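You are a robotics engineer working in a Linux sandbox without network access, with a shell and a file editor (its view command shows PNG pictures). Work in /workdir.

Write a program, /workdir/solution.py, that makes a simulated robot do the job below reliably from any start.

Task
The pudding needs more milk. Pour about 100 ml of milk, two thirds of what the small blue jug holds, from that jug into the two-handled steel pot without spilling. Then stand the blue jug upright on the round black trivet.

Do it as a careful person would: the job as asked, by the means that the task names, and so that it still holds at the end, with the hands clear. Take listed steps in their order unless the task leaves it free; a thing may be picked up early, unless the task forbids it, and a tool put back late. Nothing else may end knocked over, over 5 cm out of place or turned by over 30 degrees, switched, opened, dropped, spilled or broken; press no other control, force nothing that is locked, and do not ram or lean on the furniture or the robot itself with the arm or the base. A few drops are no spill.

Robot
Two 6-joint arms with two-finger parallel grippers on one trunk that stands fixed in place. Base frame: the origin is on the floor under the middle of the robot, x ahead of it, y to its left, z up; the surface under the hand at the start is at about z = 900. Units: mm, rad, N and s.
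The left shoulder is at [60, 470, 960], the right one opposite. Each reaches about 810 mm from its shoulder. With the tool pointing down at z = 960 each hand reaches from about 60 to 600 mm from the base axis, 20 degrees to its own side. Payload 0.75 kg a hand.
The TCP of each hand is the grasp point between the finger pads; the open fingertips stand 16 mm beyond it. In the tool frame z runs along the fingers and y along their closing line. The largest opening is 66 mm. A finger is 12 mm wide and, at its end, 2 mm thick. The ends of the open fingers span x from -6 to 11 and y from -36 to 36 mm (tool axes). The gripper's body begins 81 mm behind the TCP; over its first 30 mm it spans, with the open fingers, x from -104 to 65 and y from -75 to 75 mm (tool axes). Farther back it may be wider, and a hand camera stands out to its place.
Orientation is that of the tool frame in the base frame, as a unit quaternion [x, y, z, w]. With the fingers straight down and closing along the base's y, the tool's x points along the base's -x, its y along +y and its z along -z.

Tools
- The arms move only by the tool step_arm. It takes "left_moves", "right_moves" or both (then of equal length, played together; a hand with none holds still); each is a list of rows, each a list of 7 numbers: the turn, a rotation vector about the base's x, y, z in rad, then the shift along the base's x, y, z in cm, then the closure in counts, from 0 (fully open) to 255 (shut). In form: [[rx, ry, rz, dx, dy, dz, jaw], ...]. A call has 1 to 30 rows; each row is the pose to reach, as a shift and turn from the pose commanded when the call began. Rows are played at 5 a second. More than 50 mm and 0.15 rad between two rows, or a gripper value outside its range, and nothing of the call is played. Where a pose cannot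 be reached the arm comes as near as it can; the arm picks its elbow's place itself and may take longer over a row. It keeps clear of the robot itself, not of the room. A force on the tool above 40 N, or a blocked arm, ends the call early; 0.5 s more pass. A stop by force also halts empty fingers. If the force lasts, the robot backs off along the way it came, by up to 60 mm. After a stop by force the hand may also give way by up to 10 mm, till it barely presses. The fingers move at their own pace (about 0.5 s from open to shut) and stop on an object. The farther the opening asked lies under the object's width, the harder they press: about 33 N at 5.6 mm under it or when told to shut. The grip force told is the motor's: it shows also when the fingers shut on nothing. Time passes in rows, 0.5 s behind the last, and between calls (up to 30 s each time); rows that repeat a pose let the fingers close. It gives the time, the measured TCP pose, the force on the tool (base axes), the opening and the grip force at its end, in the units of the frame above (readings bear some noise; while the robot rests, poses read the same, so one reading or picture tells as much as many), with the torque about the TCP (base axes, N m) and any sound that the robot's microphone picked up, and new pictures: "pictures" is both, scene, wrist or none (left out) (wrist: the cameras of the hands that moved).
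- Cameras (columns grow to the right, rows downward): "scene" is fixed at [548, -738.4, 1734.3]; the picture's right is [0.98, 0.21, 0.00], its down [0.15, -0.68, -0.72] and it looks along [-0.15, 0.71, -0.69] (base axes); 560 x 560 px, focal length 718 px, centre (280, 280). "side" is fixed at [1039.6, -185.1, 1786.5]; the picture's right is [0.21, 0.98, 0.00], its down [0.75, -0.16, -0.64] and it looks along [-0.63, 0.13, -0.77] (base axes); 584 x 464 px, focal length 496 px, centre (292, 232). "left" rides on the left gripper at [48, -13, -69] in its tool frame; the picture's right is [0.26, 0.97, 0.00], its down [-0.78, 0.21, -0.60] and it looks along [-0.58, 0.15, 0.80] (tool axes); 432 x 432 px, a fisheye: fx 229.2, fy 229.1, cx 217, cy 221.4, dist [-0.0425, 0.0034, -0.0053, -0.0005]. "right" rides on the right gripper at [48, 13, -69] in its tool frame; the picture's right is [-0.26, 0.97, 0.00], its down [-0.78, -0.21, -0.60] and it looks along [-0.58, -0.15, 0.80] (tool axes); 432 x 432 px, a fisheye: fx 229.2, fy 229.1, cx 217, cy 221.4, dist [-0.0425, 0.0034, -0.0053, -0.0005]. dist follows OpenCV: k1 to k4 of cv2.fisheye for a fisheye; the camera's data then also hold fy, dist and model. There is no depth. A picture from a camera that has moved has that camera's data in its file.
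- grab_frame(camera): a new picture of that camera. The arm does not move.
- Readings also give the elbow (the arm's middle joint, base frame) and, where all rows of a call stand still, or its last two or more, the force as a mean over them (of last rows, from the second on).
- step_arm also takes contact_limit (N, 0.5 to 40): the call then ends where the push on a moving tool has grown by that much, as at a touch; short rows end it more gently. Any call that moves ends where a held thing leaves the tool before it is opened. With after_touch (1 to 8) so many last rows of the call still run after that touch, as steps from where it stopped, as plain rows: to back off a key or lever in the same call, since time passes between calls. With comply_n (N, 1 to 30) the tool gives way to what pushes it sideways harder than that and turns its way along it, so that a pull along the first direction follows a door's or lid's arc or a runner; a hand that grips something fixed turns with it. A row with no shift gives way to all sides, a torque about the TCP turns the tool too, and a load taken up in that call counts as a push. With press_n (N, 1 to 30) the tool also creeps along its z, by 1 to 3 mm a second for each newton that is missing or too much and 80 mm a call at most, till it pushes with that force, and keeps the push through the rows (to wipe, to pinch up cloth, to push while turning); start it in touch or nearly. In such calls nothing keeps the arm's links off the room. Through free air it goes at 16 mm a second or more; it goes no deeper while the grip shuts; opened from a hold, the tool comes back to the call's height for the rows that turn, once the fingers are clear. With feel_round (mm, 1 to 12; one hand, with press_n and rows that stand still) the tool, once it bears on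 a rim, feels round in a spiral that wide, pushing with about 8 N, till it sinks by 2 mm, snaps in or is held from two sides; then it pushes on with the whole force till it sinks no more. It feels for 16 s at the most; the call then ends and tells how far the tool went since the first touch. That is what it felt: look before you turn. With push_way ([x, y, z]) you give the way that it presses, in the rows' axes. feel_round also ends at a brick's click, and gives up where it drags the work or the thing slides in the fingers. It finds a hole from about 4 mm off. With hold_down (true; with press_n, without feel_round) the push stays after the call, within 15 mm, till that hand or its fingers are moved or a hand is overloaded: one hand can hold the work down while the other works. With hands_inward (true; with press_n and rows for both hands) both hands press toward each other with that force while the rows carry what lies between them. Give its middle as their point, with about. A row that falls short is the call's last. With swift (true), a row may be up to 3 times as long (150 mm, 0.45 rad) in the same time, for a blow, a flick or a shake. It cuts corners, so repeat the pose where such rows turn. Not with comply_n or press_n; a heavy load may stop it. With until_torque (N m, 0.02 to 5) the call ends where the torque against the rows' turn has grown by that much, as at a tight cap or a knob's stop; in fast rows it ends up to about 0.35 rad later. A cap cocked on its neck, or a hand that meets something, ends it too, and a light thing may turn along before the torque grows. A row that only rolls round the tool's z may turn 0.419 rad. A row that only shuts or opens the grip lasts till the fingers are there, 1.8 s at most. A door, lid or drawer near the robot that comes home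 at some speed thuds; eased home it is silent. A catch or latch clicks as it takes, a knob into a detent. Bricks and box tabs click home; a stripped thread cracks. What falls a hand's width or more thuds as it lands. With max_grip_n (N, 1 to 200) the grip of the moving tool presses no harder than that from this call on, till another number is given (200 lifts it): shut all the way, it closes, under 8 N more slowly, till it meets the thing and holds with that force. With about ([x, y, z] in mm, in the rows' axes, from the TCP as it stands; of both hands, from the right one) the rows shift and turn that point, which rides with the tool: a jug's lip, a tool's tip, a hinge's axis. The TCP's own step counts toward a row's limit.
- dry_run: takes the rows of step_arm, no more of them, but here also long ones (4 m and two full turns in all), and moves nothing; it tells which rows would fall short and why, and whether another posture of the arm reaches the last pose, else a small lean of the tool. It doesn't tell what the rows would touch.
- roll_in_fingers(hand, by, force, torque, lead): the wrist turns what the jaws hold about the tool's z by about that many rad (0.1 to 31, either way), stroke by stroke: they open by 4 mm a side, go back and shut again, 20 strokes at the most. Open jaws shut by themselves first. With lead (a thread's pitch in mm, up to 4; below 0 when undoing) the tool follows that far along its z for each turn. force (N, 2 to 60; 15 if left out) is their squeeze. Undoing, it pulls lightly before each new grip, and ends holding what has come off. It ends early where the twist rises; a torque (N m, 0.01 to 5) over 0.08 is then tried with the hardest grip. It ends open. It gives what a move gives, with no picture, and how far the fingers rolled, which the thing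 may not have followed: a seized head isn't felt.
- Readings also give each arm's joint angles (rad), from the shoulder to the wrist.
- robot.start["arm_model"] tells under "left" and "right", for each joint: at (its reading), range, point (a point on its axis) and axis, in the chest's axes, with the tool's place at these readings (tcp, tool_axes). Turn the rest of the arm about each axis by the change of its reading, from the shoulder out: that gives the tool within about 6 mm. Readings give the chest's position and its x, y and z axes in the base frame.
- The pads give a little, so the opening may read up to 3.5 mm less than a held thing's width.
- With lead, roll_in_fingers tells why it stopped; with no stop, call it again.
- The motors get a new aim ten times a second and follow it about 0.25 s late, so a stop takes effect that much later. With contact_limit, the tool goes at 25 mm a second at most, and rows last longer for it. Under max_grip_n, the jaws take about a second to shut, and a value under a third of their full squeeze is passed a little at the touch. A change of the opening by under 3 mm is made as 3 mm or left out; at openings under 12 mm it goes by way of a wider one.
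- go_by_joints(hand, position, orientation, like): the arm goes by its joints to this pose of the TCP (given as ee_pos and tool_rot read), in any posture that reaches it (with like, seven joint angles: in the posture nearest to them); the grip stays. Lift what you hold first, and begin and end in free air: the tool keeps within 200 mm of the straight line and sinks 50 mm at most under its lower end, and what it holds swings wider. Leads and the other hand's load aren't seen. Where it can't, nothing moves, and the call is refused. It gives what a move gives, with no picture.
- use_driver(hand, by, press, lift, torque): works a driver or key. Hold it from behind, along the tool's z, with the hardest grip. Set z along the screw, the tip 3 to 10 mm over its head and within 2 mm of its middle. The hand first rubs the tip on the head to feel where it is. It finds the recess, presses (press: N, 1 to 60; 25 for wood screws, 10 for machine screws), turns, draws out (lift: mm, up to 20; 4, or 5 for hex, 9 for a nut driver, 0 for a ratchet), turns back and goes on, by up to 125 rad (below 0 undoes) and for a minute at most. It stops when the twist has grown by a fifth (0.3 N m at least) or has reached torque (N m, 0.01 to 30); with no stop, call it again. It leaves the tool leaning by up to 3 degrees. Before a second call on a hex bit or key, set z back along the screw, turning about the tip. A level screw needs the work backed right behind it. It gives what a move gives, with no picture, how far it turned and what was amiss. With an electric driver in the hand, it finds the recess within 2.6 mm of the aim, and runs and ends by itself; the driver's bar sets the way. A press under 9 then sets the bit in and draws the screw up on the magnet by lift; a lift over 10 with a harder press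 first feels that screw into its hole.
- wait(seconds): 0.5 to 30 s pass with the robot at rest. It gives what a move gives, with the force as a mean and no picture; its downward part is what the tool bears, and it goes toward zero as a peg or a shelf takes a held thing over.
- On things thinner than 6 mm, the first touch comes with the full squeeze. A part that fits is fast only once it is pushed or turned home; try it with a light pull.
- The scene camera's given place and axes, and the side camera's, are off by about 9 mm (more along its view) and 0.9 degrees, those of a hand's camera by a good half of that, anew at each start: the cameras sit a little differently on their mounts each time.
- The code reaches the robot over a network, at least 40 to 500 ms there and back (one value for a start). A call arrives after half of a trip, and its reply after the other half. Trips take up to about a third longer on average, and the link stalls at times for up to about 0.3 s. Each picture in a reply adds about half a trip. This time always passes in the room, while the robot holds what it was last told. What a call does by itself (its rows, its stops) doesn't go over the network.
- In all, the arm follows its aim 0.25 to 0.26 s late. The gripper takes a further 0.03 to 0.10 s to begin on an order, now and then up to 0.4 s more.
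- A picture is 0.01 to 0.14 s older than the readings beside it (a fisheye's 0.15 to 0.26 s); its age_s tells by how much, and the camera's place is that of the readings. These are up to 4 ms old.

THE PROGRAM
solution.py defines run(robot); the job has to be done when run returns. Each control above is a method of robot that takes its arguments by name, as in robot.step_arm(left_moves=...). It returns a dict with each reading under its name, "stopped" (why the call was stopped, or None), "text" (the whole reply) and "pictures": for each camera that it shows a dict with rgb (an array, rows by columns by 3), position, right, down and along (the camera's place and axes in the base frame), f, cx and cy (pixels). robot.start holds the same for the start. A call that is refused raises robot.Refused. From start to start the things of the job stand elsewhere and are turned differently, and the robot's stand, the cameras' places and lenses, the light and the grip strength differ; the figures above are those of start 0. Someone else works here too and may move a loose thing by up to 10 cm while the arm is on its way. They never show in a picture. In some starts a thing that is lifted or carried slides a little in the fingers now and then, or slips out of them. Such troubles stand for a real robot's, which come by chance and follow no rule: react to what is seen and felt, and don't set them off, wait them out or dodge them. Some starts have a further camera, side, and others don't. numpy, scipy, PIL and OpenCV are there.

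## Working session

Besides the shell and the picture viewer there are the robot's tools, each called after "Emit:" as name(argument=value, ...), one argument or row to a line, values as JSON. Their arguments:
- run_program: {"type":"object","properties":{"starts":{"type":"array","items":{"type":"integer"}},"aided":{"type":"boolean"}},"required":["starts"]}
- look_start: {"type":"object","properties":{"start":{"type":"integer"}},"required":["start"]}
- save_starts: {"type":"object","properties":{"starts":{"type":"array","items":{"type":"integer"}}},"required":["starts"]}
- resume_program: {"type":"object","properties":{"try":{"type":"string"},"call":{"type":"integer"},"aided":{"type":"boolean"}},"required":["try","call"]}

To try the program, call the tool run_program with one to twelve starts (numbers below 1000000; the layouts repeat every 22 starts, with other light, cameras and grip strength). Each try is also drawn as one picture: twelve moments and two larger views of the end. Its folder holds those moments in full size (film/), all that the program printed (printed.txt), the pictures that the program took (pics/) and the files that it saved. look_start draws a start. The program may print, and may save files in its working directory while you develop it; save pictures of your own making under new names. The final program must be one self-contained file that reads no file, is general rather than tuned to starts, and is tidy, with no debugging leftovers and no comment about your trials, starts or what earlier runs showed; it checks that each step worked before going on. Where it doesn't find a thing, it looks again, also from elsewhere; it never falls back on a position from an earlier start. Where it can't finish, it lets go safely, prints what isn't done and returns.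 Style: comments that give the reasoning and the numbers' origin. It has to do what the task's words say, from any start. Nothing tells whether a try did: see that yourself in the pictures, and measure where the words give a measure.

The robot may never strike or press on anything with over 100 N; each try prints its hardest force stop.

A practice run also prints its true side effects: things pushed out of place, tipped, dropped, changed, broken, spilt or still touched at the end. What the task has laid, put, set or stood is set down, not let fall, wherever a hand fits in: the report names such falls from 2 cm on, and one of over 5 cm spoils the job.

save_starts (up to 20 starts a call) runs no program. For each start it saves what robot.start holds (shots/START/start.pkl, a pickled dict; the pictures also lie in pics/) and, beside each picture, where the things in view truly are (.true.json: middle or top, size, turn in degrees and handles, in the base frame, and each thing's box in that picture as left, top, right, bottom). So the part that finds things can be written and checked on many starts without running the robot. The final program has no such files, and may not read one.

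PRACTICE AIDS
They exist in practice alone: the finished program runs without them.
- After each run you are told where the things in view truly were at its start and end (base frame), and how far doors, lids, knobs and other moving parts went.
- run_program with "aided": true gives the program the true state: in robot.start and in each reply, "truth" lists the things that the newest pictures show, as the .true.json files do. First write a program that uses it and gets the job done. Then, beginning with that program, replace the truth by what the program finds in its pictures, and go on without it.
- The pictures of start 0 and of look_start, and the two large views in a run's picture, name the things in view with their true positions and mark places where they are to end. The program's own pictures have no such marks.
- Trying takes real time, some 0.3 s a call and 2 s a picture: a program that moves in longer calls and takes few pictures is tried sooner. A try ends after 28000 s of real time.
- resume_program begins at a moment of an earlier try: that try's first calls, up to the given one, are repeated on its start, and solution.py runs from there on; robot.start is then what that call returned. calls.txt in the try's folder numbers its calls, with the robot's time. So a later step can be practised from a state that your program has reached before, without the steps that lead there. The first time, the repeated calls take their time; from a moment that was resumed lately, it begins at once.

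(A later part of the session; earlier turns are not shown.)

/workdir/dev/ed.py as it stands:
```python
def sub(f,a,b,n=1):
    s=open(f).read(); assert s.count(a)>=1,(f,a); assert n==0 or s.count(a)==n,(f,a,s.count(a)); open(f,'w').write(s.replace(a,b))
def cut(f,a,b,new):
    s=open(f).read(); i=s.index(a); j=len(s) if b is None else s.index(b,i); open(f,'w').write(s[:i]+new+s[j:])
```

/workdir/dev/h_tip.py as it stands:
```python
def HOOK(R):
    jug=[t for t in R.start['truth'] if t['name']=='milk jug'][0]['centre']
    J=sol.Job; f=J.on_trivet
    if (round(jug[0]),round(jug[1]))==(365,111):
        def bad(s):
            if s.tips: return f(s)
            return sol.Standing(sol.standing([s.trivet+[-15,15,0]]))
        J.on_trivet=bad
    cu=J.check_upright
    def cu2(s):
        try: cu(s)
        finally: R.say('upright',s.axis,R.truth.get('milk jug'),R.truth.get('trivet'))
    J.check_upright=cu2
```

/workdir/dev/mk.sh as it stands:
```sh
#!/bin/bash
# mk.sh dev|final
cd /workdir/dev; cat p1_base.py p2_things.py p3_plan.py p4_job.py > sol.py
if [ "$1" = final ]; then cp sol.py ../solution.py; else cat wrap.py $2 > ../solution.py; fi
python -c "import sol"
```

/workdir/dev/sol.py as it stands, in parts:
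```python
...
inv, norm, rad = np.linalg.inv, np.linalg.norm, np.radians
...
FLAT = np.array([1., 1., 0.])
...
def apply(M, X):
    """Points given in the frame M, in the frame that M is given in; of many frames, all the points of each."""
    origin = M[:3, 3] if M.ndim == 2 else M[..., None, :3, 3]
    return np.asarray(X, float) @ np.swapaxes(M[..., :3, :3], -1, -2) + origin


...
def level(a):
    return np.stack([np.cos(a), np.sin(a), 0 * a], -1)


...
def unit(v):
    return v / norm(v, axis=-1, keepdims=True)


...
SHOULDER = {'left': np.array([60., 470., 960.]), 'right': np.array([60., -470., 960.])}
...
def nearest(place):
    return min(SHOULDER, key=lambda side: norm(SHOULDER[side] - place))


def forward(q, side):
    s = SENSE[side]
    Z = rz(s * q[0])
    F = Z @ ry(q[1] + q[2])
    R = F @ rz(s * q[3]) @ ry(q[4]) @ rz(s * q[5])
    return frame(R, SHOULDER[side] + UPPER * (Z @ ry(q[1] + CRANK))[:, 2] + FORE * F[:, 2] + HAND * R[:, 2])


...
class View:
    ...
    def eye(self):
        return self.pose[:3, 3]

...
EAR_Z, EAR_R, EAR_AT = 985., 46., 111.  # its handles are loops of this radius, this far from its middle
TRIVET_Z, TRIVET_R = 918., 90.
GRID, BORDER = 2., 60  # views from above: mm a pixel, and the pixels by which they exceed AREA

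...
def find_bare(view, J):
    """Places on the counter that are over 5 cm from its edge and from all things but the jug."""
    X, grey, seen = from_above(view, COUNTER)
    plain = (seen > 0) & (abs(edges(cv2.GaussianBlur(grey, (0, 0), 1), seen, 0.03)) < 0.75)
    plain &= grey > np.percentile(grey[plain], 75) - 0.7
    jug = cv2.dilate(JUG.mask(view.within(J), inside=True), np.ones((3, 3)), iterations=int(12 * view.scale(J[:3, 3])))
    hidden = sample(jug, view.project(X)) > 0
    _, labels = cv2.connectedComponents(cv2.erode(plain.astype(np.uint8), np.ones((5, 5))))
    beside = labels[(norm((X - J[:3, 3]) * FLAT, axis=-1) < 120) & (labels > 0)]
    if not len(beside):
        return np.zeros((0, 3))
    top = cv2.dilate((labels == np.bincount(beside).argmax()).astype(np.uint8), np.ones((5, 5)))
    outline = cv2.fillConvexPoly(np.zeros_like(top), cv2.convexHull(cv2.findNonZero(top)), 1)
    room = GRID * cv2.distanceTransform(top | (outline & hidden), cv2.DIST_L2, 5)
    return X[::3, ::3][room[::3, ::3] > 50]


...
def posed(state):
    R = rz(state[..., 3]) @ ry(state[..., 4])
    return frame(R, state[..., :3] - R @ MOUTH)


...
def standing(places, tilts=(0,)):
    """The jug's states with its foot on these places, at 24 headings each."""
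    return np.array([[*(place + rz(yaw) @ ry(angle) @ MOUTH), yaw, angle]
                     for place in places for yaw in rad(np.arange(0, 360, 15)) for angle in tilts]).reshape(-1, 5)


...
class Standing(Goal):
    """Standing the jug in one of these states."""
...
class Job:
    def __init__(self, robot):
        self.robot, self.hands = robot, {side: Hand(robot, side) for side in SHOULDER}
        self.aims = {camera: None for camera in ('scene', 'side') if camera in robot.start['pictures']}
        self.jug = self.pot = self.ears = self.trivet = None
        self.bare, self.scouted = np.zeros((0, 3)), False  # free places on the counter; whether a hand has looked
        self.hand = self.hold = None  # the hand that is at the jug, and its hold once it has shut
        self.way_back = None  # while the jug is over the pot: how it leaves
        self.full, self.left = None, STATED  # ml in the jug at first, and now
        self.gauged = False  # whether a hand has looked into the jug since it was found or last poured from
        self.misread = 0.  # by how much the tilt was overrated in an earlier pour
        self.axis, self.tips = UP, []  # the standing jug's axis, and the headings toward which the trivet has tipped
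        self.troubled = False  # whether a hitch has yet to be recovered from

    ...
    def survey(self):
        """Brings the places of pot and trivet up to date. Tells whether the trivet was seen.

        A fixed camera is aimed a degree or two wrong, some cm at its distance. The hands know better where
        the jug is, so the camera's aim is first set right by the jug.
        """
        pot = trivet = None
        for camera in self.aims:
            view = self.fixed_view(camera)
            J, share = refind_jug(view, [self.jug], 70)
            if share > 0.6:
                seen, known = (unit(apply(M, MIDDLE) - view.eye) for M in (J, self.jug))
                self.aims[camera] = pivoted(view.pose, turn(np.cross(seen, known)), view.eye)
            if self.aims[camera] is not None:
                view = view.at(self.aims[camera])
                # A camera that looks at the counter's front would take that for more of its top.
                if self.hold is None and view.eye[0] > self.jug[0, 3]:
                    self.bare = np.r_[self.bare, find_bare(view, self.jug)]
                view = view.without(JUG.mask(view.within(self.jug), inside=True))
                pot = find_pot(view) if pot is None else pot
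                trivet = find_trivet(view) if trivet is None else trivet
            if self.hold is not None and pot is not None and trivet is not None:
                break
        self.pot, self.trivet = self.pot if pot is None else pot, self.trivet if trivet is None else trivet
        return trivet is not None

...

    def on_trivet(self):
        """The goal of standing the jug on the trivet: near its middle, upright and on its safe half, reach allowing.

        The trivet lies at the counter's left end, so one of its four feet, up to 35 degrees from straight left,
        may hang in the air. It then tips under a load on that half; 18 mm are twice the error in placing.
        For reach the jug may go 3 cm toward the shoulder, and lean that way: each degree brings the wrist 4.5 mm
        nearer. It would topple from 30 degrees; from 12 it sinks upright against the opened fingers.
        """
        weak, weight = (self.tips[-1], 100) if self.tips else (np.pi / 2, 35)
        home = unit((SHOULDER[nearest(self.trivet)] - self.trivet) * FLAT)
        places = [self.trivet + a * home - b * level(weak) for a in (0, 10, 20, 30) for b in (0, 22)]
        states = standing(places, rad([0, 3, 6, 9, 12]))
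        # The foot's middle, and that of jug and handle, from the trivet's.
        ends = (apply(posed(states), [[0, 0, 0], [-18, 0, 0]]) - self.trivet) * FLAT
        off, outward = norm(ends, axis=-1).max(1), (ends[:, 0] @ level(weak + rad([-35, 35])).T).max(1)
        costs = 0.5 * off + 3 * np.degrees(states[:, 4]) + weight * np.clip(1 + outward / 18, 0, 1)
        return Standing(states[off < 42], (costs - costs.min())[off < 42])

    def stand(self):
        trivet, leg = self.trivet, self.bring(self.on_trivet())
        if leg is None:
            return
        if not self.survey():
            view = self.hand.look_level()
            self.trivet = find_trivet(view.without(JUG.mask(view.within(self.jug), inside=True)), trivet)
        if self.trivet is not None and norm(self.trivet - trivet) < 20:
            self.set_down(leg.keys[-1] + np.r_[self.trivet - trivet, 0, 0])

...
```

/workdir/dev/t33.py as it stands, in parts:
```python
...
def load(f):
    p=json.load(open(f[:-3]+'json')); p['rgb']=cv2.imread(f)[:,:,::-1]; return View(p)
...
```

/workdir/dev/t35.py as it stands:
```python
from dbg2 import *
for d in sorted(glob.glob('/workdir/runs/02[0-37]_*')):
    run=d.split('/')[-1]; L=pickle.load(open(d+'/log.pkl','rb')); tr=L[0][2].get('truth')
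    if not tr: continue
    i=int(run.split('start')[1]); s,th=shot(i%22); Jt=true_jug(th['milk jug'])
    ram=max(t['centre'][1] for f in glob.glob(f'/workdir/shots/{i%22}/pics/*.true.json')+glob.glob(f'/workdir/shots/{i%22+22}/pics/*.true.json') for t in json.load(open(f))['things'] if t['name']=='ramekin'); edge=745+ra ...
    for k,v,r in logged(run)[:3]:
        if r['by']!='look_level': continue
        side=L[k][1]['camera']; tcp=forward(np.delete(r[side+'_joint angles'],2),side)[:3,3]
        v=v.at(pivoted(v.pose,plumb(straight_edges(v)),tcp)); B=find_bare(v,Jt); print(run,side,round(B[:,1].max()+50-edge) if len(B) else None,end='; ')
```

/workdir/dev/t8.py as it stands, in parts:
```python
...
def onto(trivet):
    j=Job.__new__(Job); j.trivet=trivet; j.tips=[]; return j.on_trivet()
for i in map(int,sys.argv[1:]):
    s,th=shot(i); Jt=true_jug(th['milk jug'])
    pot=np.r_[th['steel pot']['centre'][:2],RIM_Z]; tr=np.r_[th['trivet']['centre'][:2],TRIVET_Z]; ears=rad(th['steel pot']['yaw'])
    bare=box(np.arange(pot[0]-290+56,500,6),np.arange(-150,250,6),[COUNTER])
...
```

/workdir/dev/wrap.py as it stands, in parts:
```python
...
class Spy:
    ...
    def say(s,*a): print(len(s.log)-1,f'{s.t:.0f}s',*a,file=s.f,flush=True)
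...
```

```bash
cd /workdir/dev; python - <<'E'
from ed import *
sub('t35.py',"tcp=forward(np.delete(r[side+'_joint angles'],2),side)[:3,3]","tcp=(r['view'][0]@inv(r['view'][1]))[:3,3]")
E
python t35.py
```

```text
020_start10 right -4; 020_start12 right 48; 020_start15 right -40; 020_start17 right 10; 020_start19 right -110; 020_start20 right 108; 021_start14 right -78; 021_start16 right -20; 021_start21 right -20; 021_start32 right 2; 021_start37 right 2; 022_start2 right 0; 022_start23 right -2; 022_start32 right 2; 022_start33 right 148; 022_start36 right -72; 022_start59 right 74; 023_start3 right -100; 023_start30 right -144; 023_start33 right 148; 023_start51 right 138; 027_start123 right 76; 027_start124 right -60; 027_start128 right -22; 027_start132 right -20; 027_start137 right 8; 027_start22 right -20; 
```

```bash
cd /workdir/dev; python - <<'E'
from ed import *
f='p4_job.py'
sub(f,"""                # A camera that looks at the counter's front would take that for more of its top.
                if self.hold is None and view.eye[0] > self.jug[0, 3]:
                    self.bare = np.r_[self.bare, find_bare(view, self.jug)]
""","""                bare = find_bare(view, self.jug) if self.hold is None else ()
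                if len(bare):
                    self.counter_ends.append(bare[:, 1].max() + MARGIN)
                    if view.eye[0] > self.jug[0, 3]:  # else it sees the counter's front, and may take that for its top
                        self.bare = np.r_[self.bare, bare]
""")
sub(f,"""        self.hand = self.hold = None  #""","""        self.counter_ends = []  # the y of the counter's left end, as often as a fixed camera has shown it
        self.hand = self.hold = None  #""")
cut(f,"    def on_trivet(self):","    def stand(self):",'''    def on_trivet(self):
        """The goal of standing the jug on the trivet: upright and in its middle, as far as reach and balance allow.

        For reach the jug may go 3 cm toward the shoulder, and lean that way: each degree brings the wrist 4.5 mm
        nearer. It would topple from 30 degrees; from 12 it sinks upright against the opened fingers.
        Where the trivet overhangs the counter's end, one of its four feet, up to 35 degrees from straight left, may
        be in the air, and a load on that half tips it. The jug then keeps 13 mm, over the error in placing, off it.
        """
        overhangs = self.trivet[1] + TRIVET_FEET > np.median(self.counter_ends or [-np.inf])
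        weak, weight = (self.tips[-1], 100) if self.tips else (np.pi / 2, 35 * overhangs)
        home = unit((SHOULDER[nearest(self.trivet)] - self.trivet) * FLAT)
        places = [a * home - b * level(weak) for a in (0, 10, 20, 30) for b in ((0, 16) if weight else (0,))]
        states = standing(self.trivet + places, rad([0, 3, 6, 9, 12]))
        # The foot's middle, and that of jug and handle, from the trivet's.
        ends = (apply(posed(states), [[0, 0, 0], [-18, 0, 0]]) - self.trivet) * FLAT
        off, outward = norm(ends, axis=-1).max(1), (ends[:, 0] @ level(weak + rad([-35, 35])).T).max(1)
        costs = 0.5 * off + 3 * np.degrees(states[:, 4]) + weight * np.clip(1 + outward / 13, 0, 1)
        return Standing(states[off < 40], (costs - costs.min())[off < 40])

''')
g='p2_things.py'
sub(g,"TRIVET_Z, TRIVET_R = 918., 90.\n","TRIVET_Z, TRIVET_R, TRIVET_FEET = 918., 90., 80.  # the trivet's top, its radius, and that of its feet's circle\nMARGIN = 50.  # what a place to stand the jug on keeps from the counter's edge and from other things\n")
sub(g,'''    """Places on the counter that are over 5 cm from its edge and from all things but the jug."""''','''    """Places on the counter that keep MARGIN from its edge and from all things but the jug."""''')
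sub(g,"room[::3, ::3] > 50]","room[::3, ::3] > MARGIN]")
sub('t8.py',"j.tips=[];","j.tips=[]; j.counter_ends=[EDGE-8];")
sub('t8.py',"    pot=np.r_","    EDGE=745+max(t['centre'][1] for f in glob.glob(f'/workdir/shots/{i%22}/pics/*.true.json')+glob.glob(f'/workdir/shots/{i%22+22}/pics/*.true.json') for t in json.load(open(f))['things'] if t['name']=='ramekin')\n    pot=np.r_")
sub('h_tip.py',"if (round(jug[0]),round(jug[1]))==(365,111):","if False:")
sub('h_tip.py',"R.say('upright',s.axis,","R.say('upright',np.round(s.counter_ends),s.trivet,s.axis,")
E
./mk.sh dev h_tip.py; awk 'length>120{print FILENAME": "FNR": "length}' sol.py
(python t8.py 0 1 2 3 4 5 & python t8.py 6 7 8 9 10 & python t8.py 11 12 13 14 15 16 & python t8.py 17 18 19 20 21; wait) | sort -n | sed 's/\(^[0-9]* d[0-9]*\).*POUR\]/\1/'
```

```text
0 d556 [r 20 e27 w-90 l21 h75 [346.   0.]] [l 14 e14 w-60 l21 h0 [584. 269.]] 5.6 [  0. -16.] 0.0
1 d581 [r 17 e26 w-90 l21 h74 [296. -42.]] [l 13 e24 w60 l26 h0 [573. 219.]] 9.1 [-9.  4.] 0.0
2 d566 [r 14 e22 w-90 l21 h115 [296.   0.]] [l 15 e18 w45 l21 h0 [552. 211.]] 4.5 [-9.  5.] 0.0
3 d525 [r 18 e24 w-90 l21 h74 [290.   0.]] [l 17 e35 w45 l21 h0 [541. 286.]] 8.2 [-9.  4.] 0.0
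4 d548 [r 17 e22 w-90 l21 h74 [296.   0.]] [l 17 e27 w45 l21 h0 [551. 250.]] 8.0 [-9.  4.] 0.0
5 d554 [l 10 e16 w90 l21 h89 [594. 308.]] 0.1 [  0. -16.] 0.0
6 d606 [r 17 e22 w-90 l21 h74 [296.   0.]] [l 4 e21 w60 l26 h0 [591. 247.]] 8.3 [-28.  12.] 0.0
7 d665 [r 20 e31 w-90 l21 h75 [346.   0.]] [l 19 e31 w-60 l21 h0 [346.  84.]] [l -33 e22 w60 l26 h0 [618. 211.]] 12.7 [-27.  12.] 12.0
8 d562 [r 14 e22 w-90 l21 h115 [296.   0.]] [l 17 e22 w45 l21 h0 [541. 200.]] 17.1 [-9.  5.] 0.0
9 d594 [l -13 e19 w90 l21 h89 [604. 256.]] 2.9 [  0. -16.] 9.0
10 d546 [l 20 e36 w90 l21 h87 [569. 300.]] 0.0 [-9.  3.] 0.0
11 d554 [r 14 e23 w-90 l21 h116 [294.   0.]] [l 17 e25 w45 l21 h0 [535. 206.]] 20.9 [-9.  5.] 0.0
12 d604 [r 16 e21 w-90 l21 h113 [298.   0.]] [l 4 e21 w60 l26 h0 [578. 222.]] 11.1 [-27.  13.] 0.0
13 d643 [r 4 e5 w-90 l21 h75 [346.   0.]] [l -23 e18 w60 l26 h0 [609. 210.]] 5.5 [-18.   8.] 9.0
14 d552 [r 15 e54 w-90 l21 h115 [296.   0.]] [l 15 e15 w-60 l21 h0 [556. 211.]] 9.2 [  0. -16.] 0.0
15 d572 [l 15 e22 w90 l21 h87 [579. 282.]] 0.0 [-19.   7.] 0.0
16 d507 [r 15 e24 w-90 l21 h115 [288.   0.]] [l 16 e38 w45 l21 h0 [503. 246.]] 7.9 [-9.  5.] 0.0
17 d586 [r 17 e22 w-90 l21 h74 [296.   0.]] [l 14 e21 w60 l26 h0 [582. 225.]] 9.2 [-9.  4.] 0.0
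18 d626 [l -16 e16 w90 l21 h89 [624. 296.]] 8.7 [-19.   6.] 9.0
19 d518 [r 19 e54 w-90 l21 h74 [296.   0.]] [l 20 e30 w-60 l21 h0 [537. 252.]] 9.0 [  0. -16.] 0.0
20 d602 [r 15 e26 w-90 l21 h115 [296. -42.]] [l 5 e17 w60 l26 h0 [578. 206.]] 14.9 [-18.   9.] 0.0
21 d574 [r 17 e22 w-90 l21 h74 [296.   0.]] [l 14 e21 w60 l26 h0 [579. 249.]] 3.5 [-9.  4.] 0.0
```

```bash
cd /workdir/dev; python - <<'E'
from ed import *
f='p4_job.py'
sub(f,"""        be in the air, and a load on that half tips it. The jug then keeps 13 mm, over the error in placing, off it.
""","""        be in the air, and a load on that half tips it. 16 mm to the right, the jug is 13 mm off that half, more than
        the error in placing. That is worth a change of grip, and nearly any effort once the trivet has tipped.
""")
E
./mk.sh final; awk 'length>120{print FILENAME": "FNR": "length}' sol.py; md5sum ../solution.py; diff final_v1.py ../solution.py
```

```text
d9412525566b6c6df21a33b58465aef6  ../solution.py
650c650,651
< TRIVET_Z, TRIVET_R = 918., 90.
---
> TRIVET_Z, TRIVET_R, TRIVET_FEET = 918., 90., 80.  # the trivet's top, its radius, and that of its feet's circle
> MARGIN = 50.  # what a place to stand the jug on keeps from the counter's edge and from other things
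725c726
<     """Places on the counter that are over 5 cm from its edge and from all things but the jug."""
---
>     """Places on the counter that keep MARGIN from its edge and from all things but the jug."""
738c739
<     return X[::3, ::3][room[::3, ::3] > 50]
---
>     return X[::3, ::3][room[::3, ::3] > MARGIN]
945a947
> LEANING = rad(4)  # twice the error of a lean that a fixed camera sees, and half the slope of a tipped trivet
1019a1022
>         self.counter_ends = []  # the y of the counter's left end, as often as a fixed camera has shown it
1024a1028
>         self.axis, self.tips = UP, []  # the standing jug's axis, and the headings toward which the trivet has tipped
1057c1061
<         J = hand.righted(J, turn(np.cross(J[:3, 2], UP)))
---
>         J = hand.righted(J, turn(np.cross(J[:3, 2], self.axis)))
1116,1118c1120,1124
<                 # A camera that looks at the counter's front would take that for more of its top.
<                 if self.hold is None and view.eye[0] > self.jug[0, 3]:
<                     self.bare = np.r_[self.bare, find_bare(view, self.jug)]
---
>                 bare = find_bare(view, self.jug) if self.hold is None else ()
>                 if len(bare):
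>                     self.counter_ends.append(bare[:, 1].max() + MARGIN)
>                     if view.eye[0] > self.jug[0, 3]:  # else it sees the counter's front, and may take that for its top
>                         self.bare = np.r_[self.bare, bare]
1187c1193
<         self.hold = hold._replace(grasp=inv(J) @ hand.pose, cost=0)
---
>         self.hold, self.axis = hold._replace(grasp=inv(J) @ hand.pose, cost=0), UP
1347,1348c1353,1354
<     def stand(self):
<         """Stands the jug on the trivet, in its middle if the arm reaches that.
---
>     def on_trivet(self):
>         """The goal of standing the jug on the trivet: upright and in its middle, as far as reach and balance allow.
1350,1351c1356,1360
<         Else the jug goes up to 3 cm toward the shoulder, and then leans that way too: each degree brings the
<         wrist 4.5 mm nearer. It would topple from 30 degrees; from 12 it sinks upright against the opened fingers.
---
>         For reach the jug may go 3 cm toward the shoulder, and lean that way: each degree brings the wrist 4.5 mm
>         nearer. It would topple from 30 degrees; from 12 it sinks upright against the opened fingers.
>         Where the trivet overhangs the counter's end, one of its four feet, up to 35 degrees from straight left, may
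>         be in the air, and a load on that half tips it. 16 mm to the right, the jug is 13 mm off that half, more than
>         the error in placing. That is worth a change of grip, and nearly any effort once the trivet has tipped.
1353,1358c1362,1374
<         trivet = self.trivet
<         places = trivet + np.outer((0, 10, 20, 30), unit((SHOULDER[nearest(trivet)] - trivet) * FLAT))
<         states = standing(places, rad([0, 3, 6, 9, 12]))
<         ends = apply(posed(states), [[0, 0, 0], [-18, 0, 0]])  # the foot's middle, and that of jug and handle
<         off = norm((ends - trivet) * FLAT, axis=-1).max(1)
<         leg = self.bring(Standing(states[off < 40], (0.5 * off + 3 * np.degrees(states[:, 4]))[off < 40]))
---
>         overhangs = self.trivet[1] + TRIVET_FEET > np.median(self.counter_ends or [-np.inf])
>         weak, weight = (self.tips[-1], 100) if self.tips else (np.pi / 2, 35 * overhangs)
>         home = unit((SHOULDER[nearest(self.trivet)] - self.trivet) * FLAT)
>         places = [a * home - b * level(weak) for a in (0, 10, 20, 30) for b in ((0, 16) if weight else (0,))]
>         states = standing(self.trivet + places, rad([0, 3, 6, 9, 12]))
>         # The foot's middle, and that of jug and handle, from the trivet's.
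>         ends = (apply(posed(states), [[0, 0, 0], [-18, 0, 0]]) - self.trivet) * FLAT
>         off, outward = norm(ends, axis=-1).max(1), (ends[:, 0] @ level(weak + rad([-35, 35])).T).max(1)
>         costs = 0.5 * off + 3 * np.degrees(states[:, 4]) + weight * np.clip(1 + outward / 13, 0, 1)
>         return Standing(states[off < 40], (costs - costs.min())[off < 40])
> 
>     def stand(self):
>         trivet, leg = self.trivet, self.bring(self.on_trivet())
1366a1383,1393
>     def check_upright(self):
>         """With the hands out of the way, sees whether the trivet has tipped. The least lean that is seen counts."""
>         for hand in self.hands.values():
>             hand.park()
>         fits = [refind_jug(self.fixed_view(camera), [self.jug], 40) for camera in self.aims]
>         J = min((J for J, share in fits if share > 0.6), key=tilt, default=self.jug)
>         if tilt(J) > LEANING:
>             self.axis = J[:3, 2]
>             self.tips.append(heading(self.axis))
>             raise (Hitch if len(self.tips) < 3 else Stuck)('the jug leans on the trivet')
> 
1375c1402,1403
<         return self.hold is None and self.jug is not None and self.off_trivet(self.jug) < ON_TRIVET
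---
>         stands = self.hold is None and self.jug is not None and self.axis[2] > np.cos(LEANING)
>         return stands and self.off_trivet(self.jug) < ON_TRIVET
1384a1413
>             self.check_upright()
1443c1472
<     print('Done: the jug stands on the trivet.' if job.placed else 'Not done: the jug does not stand on the trivet.')
---
>     print('Done: the jug stands' if job.placed else 'Not done: the jug does not stand', 'upright on the trivet.')
```

Emit:
run_program(
  starts=[154,159,163,146,151,176,142,143,144,145,147,148],
  aided=false,
)

```text
start 154: the program ran to its end; ended at 389 s after 215 calls; force stops 0; side effects: none; picture: runs/028_start154/film.png
truly, at the start (base frame, mm): milk jug middle [365.0, 111.0, 950.0], turned 125.0 degrees; steel pot middle [580.0, -70.0, 951.0], turned -90.0 degrees; trivet top [584.0, 285.0, 918.0], turned 0.0 degrees; ramekin middle [647.0, -525.0, 932.0], turned -53.0 degrees; ramekin middle [647.0, -395.0, 932.0], turned -90.0 degrees; trivet middle [584.0, 285.0, 909.0], turned 0.0 degrees
truly, at the end (base frame, mm): milk jug middle [580.0, 287.0, 968.0], turned 107.0 degrees; steel pot middle [580.0, -70.0, 951.0], turned -90.0 degrees; trivet middle [584.0, 285.0, 909.0], turned 0.0 degrees; ramekin middle [647.0, -525.0, 932.0], turned -53.0 degrees; ramekin middle [647.0, -395.0, 932.0], turned -90.0 degrees
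truly, parts that move: top baking drawer unit drawer slides from 0 (shut) to 470 (open) mm: 0 at the start, 0 to 0 on the way, 0 at the end; second baking drawer unit drawer slides from 0 (shut) to 470 (open) mm: 0 at the start, 0 to 0 on the way, 0 at the end; kitchen scale tare button slides from 0 (shut) to 2 (open) mm: -0 at the start, -0 to -0 on the way, -0 at the end; front right knob turns from 0 (shut) to 160 (open) degrees: 0 at the start, 0 to 0 on the way, 0 at the end; back right knob turns from 0 (shut) to 160 (open) degrees: 0 at the start, 0 to 0 on the way, 0 at the end; back left knob turns from 0 (shut) to 160 (open) degrees: 0 at the start, 0 to 0 on the way, 0 at the end; oven temperature dial turns from 0 (shut) to 260 (open) degrees: 0 at the start, 0 to 0 on the way, 0 at the end
Done: about 96 of 100 ml are poured.
Done: the jug stands upright on the trivet.

start 159: the program ran to its end; ended at 163 s after 103 calls; force stops 0; side effects: none; picture: runs/028_start159/film.png
truly, at the start (base frame, mm): milk jug middle [436.0, 242.0, 950.0], turned -88.0 degrees; steel pot middle [517.0, -31.0, 951.0], turned -81.0 degrees; trivet top [594.0, 324.0, 918.0], turned -78.0 degrees; ramekin middle [597.0, -475.0, 932.0], turned -53.0 degrees; ramekin middle [597.0, -345.0, 932.0], turned -90.0 degrees; ramekin middle [597.0, -605.0, 932.0], turned -16.0 degrees; wooden tray middle [662.0, -475.0, 931.0], turned -90.0 degrees; trivet middle [594.0, 324.0, 909.0], turned -78.0 degrees
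truly, at the end (base frame, mm): milk jug middle [590.0, 303.0, 968.0], turned -49.0 degrees; steel pot middle [517.0, -31.0, 951.0], turned -81.0 degrees; ramekin middle [597.0, -475.0, 932.0], turned -53.0 degrees; ramekin middle [597.0, -345.0, 932.0], turned -90.0 degrees; ramekin middle [597.0, -605.0, 932.0], turned -16.0 degrees; trivet middle [594.0, 324.0, 909.0], turned -78.0 degrees; oven temperature dial middle [535.0, 531.0, 808.0], turned to 0.0 degrees (shut 0.0, open 260.0); front right knob middle [643.0, 617.0, 921.0], turned to 0.0 degrees (shut 0.0, open 160.0); wooden tray middle [662.0, -475.0, 931.0], turned -90.0 degrees
truly, parts that move: top baking drawer unit drawer slides from 0 (shut) to 470 (open) mm: 0 at the start, 0 to 0 on the way, 0 at the end; oven temperature dial turns from 0 (shut) to 260 (open) degrees: 0 at the start, 0 to 0 on the way, 0 at the end; front right knob turns from 0 (shut) to 160 (open) degrees: 0 at the start, 0 to 0 on the way, 0 at the end; second baking drawer unit drawer slides from 0 (shut) to 470 (open) mm: 0 at the start, 0 to 0 on the way, 0 at the end; kitchen scale tare button slides from 0 (shut) to 2 (open) mm: -0 at the start, -0 to -0 on the way, -0 at the end; back right knob turns from 0 (shut) to 160 (open) degrees: 0 at the start, 0 to 0 on the way, 0 at the end; back left knob turns from 0 (shut) to 160 (open) degrees: 0 at the start, 0 to 0 on the way, 0 at the end; front left knob turns from 0 (shut) to 160 (open) degrees: 0 at the start, 0 to 0 on the way, 0 at the end
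Done: about 96 of 100 ml are poured.
Done: the jug stands upright on the trivet.

start 163: the program ran to its end; ended at 183 s after 102 calls; force stops 0; side effects: none; picture: runs/028_start163/film.png
truly, at the start (base frame, mm): milk jug middle [415.0, 203.0, 950.0], turned -129.0 degrees; steel pot middle [528.0, -51.0, 951.0], turned -90.0 degrees; trivet top [619.0, 268.0, 918.0], turned 6.0 degrees; ramekin middle [597.0, -525.0, 932.0], turned -53.0 degrees; ramekin middle [597.0, -395.0, 932.0], turned -90.0 degrees; ramekin middle [597.0, -655.0, 932.0], turned -16.0 degrees; wooden tray middle [662.0, -525.0, 931.0], turned -90.0 degrees; trivet middle [619.0, 268.0, 909.0], turned 6.0 degrees
truly, at the end (base frame, mm): milk jug middle [608.0, 239.0, 968.0], turned -59.0 degrees; steel pot middle [528.0, -51.0, 951.0], turned -90.0 degrees; trivet top [619.0, 268.0, 918.0], turned 6.0 degrees; ramekin middle [597.0, -525.0, 932.0], turned -53.0 degrees; ramekin middle [597.0, -395.0, 932.0], turned -90.0 degrees; oven temperature dial middle [535.0, 481.0, 808.0], turned to 0.0 degrees (shut 0.0, open 260.0); ramekin middle [597.0, -655.0, 932.0], turned -16.0 degrees; front right knob middle [643.0, 567.0, 921.0], turned to 0.0 degrees (shut 0.0, open 160.0); back right knob middle [643.0, 620.0, 921.0], turned to 0.0 degrees (shut 0.0, open 160.0); wooden tray middle [662.0, -525.0, 931.0], turned -90.0 degrees
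truly, parts that move: top baking drawer unit drawer slides from 0 (shut) to 470 (open) mm: 0 at the start, 0 to 0 on the way, 0 at the end; oven temperature dial turns from 0 (shut) to 260 (open) degrees: 0 at the start, 0 to 0 on the way, 0 at the end; front right knob turns from 0 (shut) to 160 (open) degrees: 0 at the start, 0 to 0 on the way, 0 at the end; back right knob turns from 0 (shut) to 160 (open) degrees: 0 at the start, 0 to 0 on the way, 0 at the end; back left knob turns from 0 (shut) to 160 (open) degrees: 0 at the start, 0 to 0 on the way, 0 at the end; second baking drawer unit drawer slides from 0 (shut) to 470 (open) mm: 0 at the start, 0 to 0 on the way, 0 at the end; kitchen scale tare button slides from 0 (shut) to 2 (open) mm: -0 at the start, -0 to -0 on the way, -0 at the end; front left knob turns from 0 (shut) to 160 (open) degrees: 0 at the start, 0 to 0 on the way, 0 at the end
Done: about 95 of 100 ml are poured.
Done: the jug stands upright on the trivet.

start 146: the program ran to its end; ended at 375 s after 208 calls; force stops 0; side effects: none; picture: runs/028_start146/film.png
truly, at the start (base frame, mm): milk jug middle [345.0, 129.0, 950.0], turned -84.0 degrees; steel pot middle [530.0, -120.0, 951.0], turned -90.0 degrees; trivet top [556.0, 227.0, 918.0], turned -90.0 degrees; ramekin middle [597.0, -445.0, 932.0], turned -90.0 degrees; ramekin middle [597.0, -575.0, 932.0], turned -53.0 degrees; trivet middle [556.0, 227.0, 909.0], turned -90.0 degrees; ramekin middle [597.0, -705.0, 932.0], turned -16.0 degrees; wooden tray middle [662.0, -575.0, 931.0], turned -90.0 degrees
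truly, at the end (base frame, mm): milk jug middle [577.0, 206.0, 968.0], turned 6.0 degrees; steel pot middle [530.0, -120.0, 951.0], turned -90.0 degrees; trivet top [556.0, 227.0, 918.0], turned -90.0 degrees; ramekin middle [597.0, -445.0, 932.0], turned -90.0 degrees; ramekin middle [597.0, -575.0, 932.0], turned -53.0 degrees; front right knob middle [643.0, 517.0, 921.0], turned to 0.0 degrees (shut 0.0, open 160.0); oven temperature dial middle [535.0, 431.0, 808.0], turned to 0.0 degrees (shut 0.0, open 260.0); back right knob middle [643.0, 570.0, 921.0], turned to 0.0 degrees (shut 0.0, open 160.0); trivet middle [556.0, 227.0, 909.0], turned -90.0 degrees
truly, parts that move: top baking drawer unit drawer slides from 0 (shut) to 470 (open) mm: 0 at the start, 0 to 0 on the way, 0 at the end; oven temperature dial turns from 0 (shut) to 260 (open) degrees: 0 at the start, 0 to 0 on the way, 0 at the end; front right knob turns from 0 (shut) to 160 (open) degrees: 0 at the start, 0 to 0 on the way, 0 at the end; back right knob turns from 0 (shut) to 160 (open) degrees: 0 at the start, 0 to 0 on the way, 0 at the end; second baking drawer unit drawer slides from 0 (shut) to 470 (open) mm: 0 at the start, 0 to 0 on the way, 0 at the end; back left knob turns from 0 (shut) to 160 (open) degrees: 0 at the start, 0 to 0 on the way, 0 at the end; kitchen scale tare button slides from 0 (shut) to 2 (open) mm: -0 at the start, -0 to -0 on the way, -0 at the end; front left knob turns from 0 (shut) to 160 (open) degrees: 0 at the start, 0 to 0 on the way, 0 at the end
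Done: about 104 of 100 ml are poured.
Done: the jug stands upright on the trivet.

start 151: the program ran to its end; ended at 408 s after 270 calls; force stops 0; side effects: none; picture: runs/028_start151/film.png
truly, at the start (base frame, mm): milk jug middle [289.0, 269.0, 950.0], turned 85.0 degrees; steel pot middle [530.0, -70.0, 951.0], turned -90.0 degrees; trivet top [537.0, 268.0, 918.0], turned -102.0 degrees; trivet middle [537.0, 268.0, 909.0], turned -102.0 degrees; ramekin middle [597.0, -525.0, 932.0], turned -53.0 degrees; ramekin middle [597.0, -395.0, 932.0], turned -90.0 degrees; ramekin middle [597.0, -655.0, 932.0], turned -16.0 degrees; wooden tray middle [662.0, -525.0, 931.0], turned -90.0 degrees
truly, at the end (base frame, mm): milk jug middle [546.0, 266.0, 968.0], turned 77.0 degrees; steel pot middle [530.0, -70.0, 951.0], turned -90.0 degrees; trivet top [537.0, 268.0, 918.0], turned -102.0 degrees; ramekin middle [597.0, -525.0, 932.0], turned -53.0 degrees; ramekin middle [597.0, -395.0, 932.0], turned -90.0 degrees; trivet middle [537.0, 268.0, 909.0], turned -102.0 degrees; ramekin middle [597.0, -655.0, 932.0], turned -16.0 degrees; oven temperature dial middle [535.0, 481.0, 808.0], turned to 0.0 degrees (shut 0.0, open 260.0); front right knob middle [643.0, 567.0, 921.0], turned to 0.0 degrees (shut 0.0, open 160.0); back right knob middle [643.0, 620.0, 921.0], turned to 0.0 degrees (shut 0.0, open 160.0)
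truly, parts that move: oven temperature dial turns from 0 (shut) to 260 (open) degrees: 0 at the start, 0 to 0 on the way, 0 at the end; front right knob turns from 0 (shut) to 160 (open) degrees: 0 at the start, 0 to 0 on the way, 0 at the end; back right knob turns from 0 (shut) to 160 (open) degrees: 0 at the start, 0 to 0 on the way, 0 at the end; top baking drawer unit drawer slides from 0 (shut) to 470 (open) mm: 0 at the start, 0 to 0 on the way, 0 at the end; second baking drawer unit drawer slides from 0 (shut) to 470 (open) mm: 0 at the start, 0 to 0 on the way, 0 at the end; kitchen scale tare button slides from 0 (shut) to 2 (open) mm: -0 at the start, -0 to -0 on the way, -0 at the end; back left knob turns from 0 (shut) to 160 (open) degrees: 0 at the start, 0 to 0 on the way, 0 at the end
Done: about 101 of 100 ml are poured.
Done: the jug stands upright on the trivet.

start 176: the program ran to its end; ended at 359 s after 211 calls; force stops 0; side effects: none; picture: runs/028_start176/film.png
truly, at the start (base frame, mm): milk jug middle [365.0, 111.0, 950.0], turned 125.0 degrees; steel pot middle [580.0, -70.0, 951.0], turned -90.0 degrees; trivet top [584.0, 285.0, 918.0], turned 0.0 degrees; ramekin middle [647.0, -525.0, 932.0], turned -53.0 degrees; ramekin middle [647.0, -395.0, 932.0], turned -90.0 degrees; trivet middle [584.0, 285.0, 909.0], turned 0.0 degrees
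truly, at the end (base frame, mm): milk jug middle [583.0, 286.0, 968.0], turned 121.0 degrees; steel pot middle [580.0, -70.0, 951.0], turned -90.0 degrees; trivet top [584.0, 285.0, 918.0], turned 0.0 degrees; trivet middle [584.0, 285.0, 909.0], turned 0.0 degrees; ramekin middle [647.0, -525.0, 932.0], turned -53.0 degrees; ramekin middle [647.0, -395.0, 932.0], turned -90.0 degrees
truly, parts that move: top baking drawer unit drawer slides from 0 (shut) to 470 (open) mm: 0 at the start, 0 to 0 on the way, 0 at the end; second baking drawer unit drawer slides from 0 (shut) to 470 (open) mm: 0 at the start, 0 to 0 on the way, 0 at the end; kitchen scale tare button slides from 0 (shut) to 2 (open) mm: -0 at the start, -0 to -0 on the way, -0 at the end; front right knob turns from 0 (shut) to 160 (open) degrees: 0 at the start, 0 to 0 on the way, 0 at the end; back right knob turns from 0 (shut) to 160 (open) degrees: 0 at the start, 0 to 0 on the way, 0 at the end; back left knob turns from 0 (shut) to 160 (open) degrees: 0 at the start, 0 to 0 on the way, 0 at the end; oven temperature dial turns from 0 (shut) to 260 (open) degrees: 0 at the start, 0 to 0 on the way, 0 at the end
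Done: about 104 of 100 ml are poured.
Done: the jug stands upright on the trivet.

start 142: the program ran to its end; ended at 169 s after 94 calls; force stops 0; side effects: none; picture: runs/028_start142/film.png
truly, at the start (base frame, mm): milk jug middle [340.0, 128.0, 950.0], turned -122.0 degrees; steel pot middle [530.0, -20.0, 951.0], turned -90.0 degrees; trivet top [578.0, 297.0, 918.0], turned -59.0 degrees; ramekin middle [597.0, -475.0, 932.0], turned -53.0 degrees; ramekin middle [597.0, -345.0, 932.0], turned -90.0 degrees; ramekin middle [597.0, -605.0, 932.0], turned -16.0 degrees; trivet middle [578.0, 297.0, 909.0], turned -59.0 degrees; wooden tray middle [662.0, -475.0, 931.0], turned -90.0 degrees
truly, at the end (base frame, mm): milk jug middle [588.0, 288.0, 968.0], turned -34.0 degrees; steel pot middle [530.0, -20.0, 951.0], turned -90.0 degrees; trivet top [578.0, 297.0, 918.0], turned -59.0 degrees; ramekin middle [597.0, -475.0, 932.0], turned -53.0 degrees; ramekin middle [597.0, -345.0, 932.0], turned -90.0 degrees; ramekin middle [597.0, -605.0, 932.0], turned -16.0 degrees; trivet middle [578.0, 297.0, 909.0], turned -59.0 degrees; oven temperature dial middle [535.0, 531.0, 808.0], turned to 0.0 degrees (shut 0.0, open 260.0); front right knob middle [643.0, 617.0, 921.0], turned to 0.0 degrees (shut 0.0, open 160.0); wooden tray middle [662.0, -475.0, 931.0], turned -90.0 degrees
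truly, parts that move: top baking drawer unit drawer slides from 0 (shut) to 470 (open) mm: 0 at the start, 0 to 0 on the way, 0 at the end; oven temperature dial turns from 0 (shut) to 260 (open) degrees: 0 at the start, 0 to 0 on the way, 0 at the end; front right knob turns from 0 (shut) to 160 (open) degrees: 0 at the start, 0 to 0 on the way, 0 at the end; second baking drawer unit drawer slides from 0 (shut) to 470 (open) mm: 0 at the start, 0 to 0 on the way, 0 at the end; kitchen scale tare button slides from 0 (shut) to 2 (open) mm: -0 at the start, -0 to -0 on the way, -0 at the end; back right knob turns from 0 (shut) to 160 (open) degrees: 0 at the start, 0 to 0 on the way, 0 at the end; back left knob turns from 0 (shut) to 160 (open) degrees: 0 at the start, 0 to 0 on the way, 0 at the end
Done: about 99 of 100 ml are poured.
Done: the jug stands upright on the trivet.

start 143: the program ran to its end; ended at 296 s after 193 calls; force stops 0; side effects: none; picture: runs/028_start143/film.png
truly, at the start (base frame, mm): milk jug middle [299.0, 29.0, 950.0], turned -82.0 degrees; steel pot middle [528.0, -118.0, 951.0], turned 95.0 degrees; trivet top [544.0, 201.0, 918.0], turned -12.0 degrees; trivet middle [544.0, 201.0, 909.0], turned -12.0 degrees; ramekin middle [597.0, -525.0, 932.0], turned -53.0 degrees; ramekin middle [597.0, -395.0, 932.0], turned -90.0 degrees; ramekin middle [597.0, -655.0, 932.0], turned -16.0 degrees; wooden tray middle [662.0, -525.0, 931.0], turned -90.0 degrees
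truly, at the end (base frame, mm): milk jug middle [550.0, 193.0, 968.0], turned -53.0 degrees; steel pot middle [528.0, -118.0, 951.0], turned 95.0 degrees; trivet top [544.0, 201.0, 918.0], turned -12.0 degrees; ramekin middle [597.0, -525.0, 932.0], turned -53.0 degrees; ramekin middle [597.0, -395.0, 932.0], turned -90.0 degrees; ramekin middle [597.0, -655.0, 932.0], turned -16.0 degrees; oven temperature dial middle [535.0, 481.0, 808.0], turned to 0.0 degrees (shut 0.0, open 260.0); front right knob middle [643.0, 567.0, 921.0], turned to 0.0 degrees (shut 0.0, open 160.0); trivet middle [544.0, 201.0, 909.0], turned -12.0 degrees; back right knob middle [643.0, 620.0, 921.0], turned to 0.0 degrees (shut 0.0, open 160.0)
truly, parts that move: top baking drawer unit drawer slides from 0 (shut) to 470 (open) mm: 0 at the start, 0 to 0 on the way, 0 at the end; oven temperature dial turns from 0 (shut) to 260 (open) degrees: 0 at the start, 0 to 0 on the way, 0 at the end; front right knob turns from 0 (shut) to 160 (open) degrees: 0 at the start, 0 to 0 on the way, 0 at the end; back right knob turns from 0 (shut) to 160 (open) degrees: 0 at the start, 0 to 0 on the way, 0 at the end; second baking drawer unit drawer slides from 0 (shut) to 470 (open) mm: 0 at the start, 0 to 0 on the way, 0 at the end; kitchen scale tare button slides from 0 (shut) to 2 (open) mm: -0 at the start, -0 to -0 on the way, -0 at the end; back left knob turns from 0 (shut) to 160 (open) degrees: 0 at the start, 0 to 0 on the way, 0 at the end
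Done: about 99 of 100 ml are poured.
Done: the jug stands upright on the trivet.

start 144: the program ran to its end; ended at 332 s after 243 calls; force stops 0; side effects: none; picture: runs/028_start144/film.png
truly, at the start (base frame, mm): milk jug middle [377.0, 150.0, 950.0], turned -86.0 degrees; steel pot middle [532.0, -85.0, 951.0], turned 89.0 degrees; trivet top [605.0, 209.0, 918.0], turned -94.0 degrees; ramekin middle [597.0, -445.0, 932.0], turned -90.0 degrees; ramekin middle [597.0, -575.0, 932.0], turned -53.0 degrees; trivet middle [605.0, 209.0, 909.0], turned -94.0 degrees; ramekin middle [597.0, -705.0, 932.0], turned -16.0 degrees; wooden tray middle [662.0, -575.0, 931.0], turned -90.0 degrees
truly, at the end (base frame, mm): milk jug middle [621.0, 182.0, 968.0], turned -15.0 degrees; steel pot middle [532.0, -85.0, 951.0], turned 89.0 degrees; trivet top [605.0, 209.0, 918.0], turned -94.0 degrees; ramekin middle [597.0, -445.0, 932.0], turned -90.0 degrees; ramekin middle [597.0, -575.0, 932.0], turned -53.0 degrees; front right knob middle [643.0, 517.0, 921.0], turned to 0.0 degrees (shut 0.0, open 160.0); back right knob middle [643.0, 570.0, 921.0], turned to 0.0 degrees (shut 0.0, open 160.0); oven temperature dial middle [535.0, 431.0, 808.0], turned to 0.0 degrees (shut 0.0, open 260.0)
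truly, parts that move: oven temperature dial turns from 0 (shut) to 260 (open) degrees: 0 at the start, 0 to 0 on the way, 0 at the end; top baking drawer unit drawer slides from 0 (shut) to 470 (open) mm: 0 at the start, 0 to 0 on the way, 0 at the end; front right knob turns from 0 (shut) to 160 (open) degrees: 0 at the start, 0 to 0 on the way, 0 at the end; back right knob turns from 0 (shut) to 160 (open) degrees: 0 at the start, 0 to 0 on the way, 0 at the end; back left knob turns from 0 (shut) to 160 (open) degrees: 0 at the start, 0 to 0 on the way, 0 at the end; second baking drawer unit drawer slides from 0 (shut) to 470 (open) mm: 0 at the start, 0 to 0 on the way, 0 at the end; kitchen scale tare button slides from 0 (shut) to 2 (open) mm: -0 at the start, -0 to -0 on the way, -0 at the end; front left knob turns from 0 (shut) to 160 (open) degrees: 0 at the start, 0 to 0 on the way, 0 at the end
Done: about 107 of 100 ml are poured.
Done: the jug stands upright on the trivet.

start 145: the program ran to its end; ended at 331 s after 200 calls; force stops 0; side effects: none; picture: runs/028_start145/film.png
truly, at the start (base frame, mm): milk jug middle [404.0, 173.0, 950.0], turned -144.0 degrees; steel pot middle [580.0, -70.0, 951.0], turned -90.0 degrees; trivet top [642.0, 197.0, 918.0], turned -94.0 degrees; ramekin middle [647.0, -525.0, 932.0], turned -53.0 degrees; ramekin middle [647.0, -395.0, 932.0], turned -90.0 degrees
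truly, at the end (base frame, mm): milk jug middle [643.0, 186.0, 968.0], turned -28.0 degrees; steel pot middle [580.0, -70.0, 951.0], turned -90.0 degrees; trivet top [642.0, 197.0, 918.0], turned -94.0 degrees; ramekin middle [647.0, -525.0, 932.0], turned -53.0 degrees; ramekin middle [647.0, -395.0, 932.0], turned -90.0 degrees
truly, parts that move: top baking drawer unit drawer slides from 0 (shut) to 470 (open) mm: 0 at the start, 0 to 0 on the way, 0 at the end; oven temperature dial turns from 0 (shut) to 260 (open) degrees: 0 at the start, 0 to 0 on the way, 0 at the end; second baking drawer unit drawer slides from 0 (shut) to 470 (open) mm: 0 at the start, 0 to 0 on the way, 0 at the end; kitchen scale tare button slides from 0 (shut) to 2 (open) mm: -0 at the start, -0 to -0 on the way, -0 at the end; front right knob turns from 0 (shut) to 160 (open) degrees: 0 at the start, 0 to 0 on the way, 0 at the end; back right knob turns from 0 (shut) to 160 (open) degrees: 0 at the start, 0 to 0 on the way, 0 at the end; back left knob turns from 0 (shut) to 160 (open) degrees: 0 at the start, 0 to 0 on the way, 0 at the end
Done: about 96 of 100 ml are poured.
Done: the jug stands upright on the trivet.

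start 147: the program ran to its end; ended at 165 s after 102 calls; force stops 0; side effects: none; picture: runs/028_start147/film.png
truly, at the start (base frame, mm): milk jug middle [370.0, 233.0, 950.0], turned -103.0 degrees; steel pot middle [530.0, -20.0, 951.0], turned -90.0 degrees; trivet top [598.0, 275.0, 918.0], turned 97.0 degrees; ramekin middle [597.0, -475.0, 932.0], turned -53.0 degrees; ramekin middle [597.0, -345.0, 932.0], turned -90.0 degrees; ramekin middle [597.0, -605.0, 932.0], turned -16.0 degrees; trivet middle [598.0, 275.0, 909.0], turned 97.0 degrees; wooden tray middle [662.0, -475.0, 931.0], turned -90.0 degrees
truly, at the end (base frame, mm): milk jug middle [597.0, 273.0, 968.0], turned -29.0 degrees; steel pot middle [530.0, -20.0, 951.0], turned -90.0 degrees; trivet top [598.0, 275.0, 918.0], turned 97.0 degrees; ramekin middle [597.0, -475.0, 932.0], turned -53.0 degrees; ramekin middle [597.0, -345.0, 932.0], turned -90.0 degrees; ramekin middle [597.0, -605.0, 932.0], turned -16.0 degrees; oven temperature dial middle [535.0, 531.0, 808.0], turned to 0.0 degrees (shut 0.0, open 260.0); trivet middle [598.0, 275.0, 909.0], turned 97.0 degrees; front right knob middle [643.0, 617.0, 921.0], turned to 0.0 degrees (shut 0.0, open 160.0); wooden tray middle [662.0, -475.0, 931.0], turned -90.0 degrees
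truly, parts that move: top baking drawer unit drawer slides from 0 (shut) to 470 (open) mm: 0 at the start, 0 to 0 on the way, 0 at the end; oven temperature dial turns from 0 (shut) to 260 (open) degrees: 0 at the start, 0 to 0 on the way, 0 at the end; front right knob turns from 0 (shut) to 160 (open) degrees: 0 at the start, 0 to 0 on the way, 0 at the end; second baking drawer unit drawer slides from 0 (shut) to 470 (open) mm: 0 at the start, 0 to 0 on the way, 0 at the end; kitchen scale tare button slides from 0 (shut) to 2 (open) mm: -0 at the start, -0 to -0 on the way, -0 at the end; back right knob turns from 0 (shut) to 160 (open) degrees: 0 at the start, 0 to 0 on the way, 0 at the end; back left knob turns from 0 (shut) to 160 (open) degrees: 0 at the start, 0 to 0 on the way, 0 at the end
Done: about 98 of 100 ml are poured.
Done: the jug stands upright on the trivet.

start 148: the program ran to its end; ended at 367 s after 194 calls; force stops 0; side effects: none; picture: runs/028_start148/film.png
truly, at the start (base frame, mm): milk jug middle [306.0, 164.0, 950.0], turned -72.0 degrees; steel pot middle [522.0, -106.0, 951.0], turned -89.0 degrees; trivet top [512.0, 241.0, 918.0], turned -101.0 degrees; ramekin middle [597.0, -525.0, 932.0], turned -53.0 degrees; trivet middle [512.0, 241.0, 909.0], turned -101.0 degrees; ramekin middle [597.0, -395.0, 932.0], turned -90.0 degrees; ramekin middle [597.0, -655.0, 932.0], turned -16.0 degrees; wooden tray middle [662.0, -525.0, 931.0], turned -90.0 degrees
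truly, at the end (base frame, mm): milk jug middle [506.0, 248.0, 968.0], turned 133.0 degrees; steel pot middle [522.0, -106.0, 951.0], turned -89.0 degrees; ramekin middle [597.0, -525.0, 932.0], turned -53.0 degrees; ramekin middle [597.0, -395.0, 932.0], turned -90.0 degrees; trivet middle [512.0, 241.0, 909.0], turned -101.0 degrees; ramekin middle [597.0, -655.0, 932.0], turned -16.0 degrees; oven temperature dial middle [535.0, 481.0, 808.0], turned to 0.0 degrees (shut 0.0, open 260.0); front right knob middle [643.0, 567.0, 921.0], turned to 0.0 degrees (shut 0.0, open 160.0)
truly, parts that move: top baking drawer unit drawer slides from 0 (shut) to 470 (open) mm: 0 at the start, 0 to 0 on the way, 0 at the end; oven temperature dial turns from 0 (shut) to 260 (open) degrees: 0 at the start, 0 to 0 on the way, 0 at the end; front right knob turns from 0 (shut) to 160 (open) degrees: 0 at the start, 0 to 0 on the way, 0 at the end; back right knob turns from 0 (shut) to 160 (open) degrees: 0 at the start, 0 to 0 on the way, 0 at the end; second baking drawer unit drawer slides from 0 (shut) to 470 (open) mm: 0 at the start, 0 to 0 on the way, 0 at the end; kitchen scale tare button slides from 0 (shut) to 2 (open) mm: -0 at the start, -0 to -0 on the way, -0 at the end; back left knob turns from 0 (shut) to 160 (open) degrees: 0 at the start, 0 to 0 on the way, 0 at the end
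Done: about 96 of 100 ml are poured.
Done: the jug stands upright on the trivet.
```

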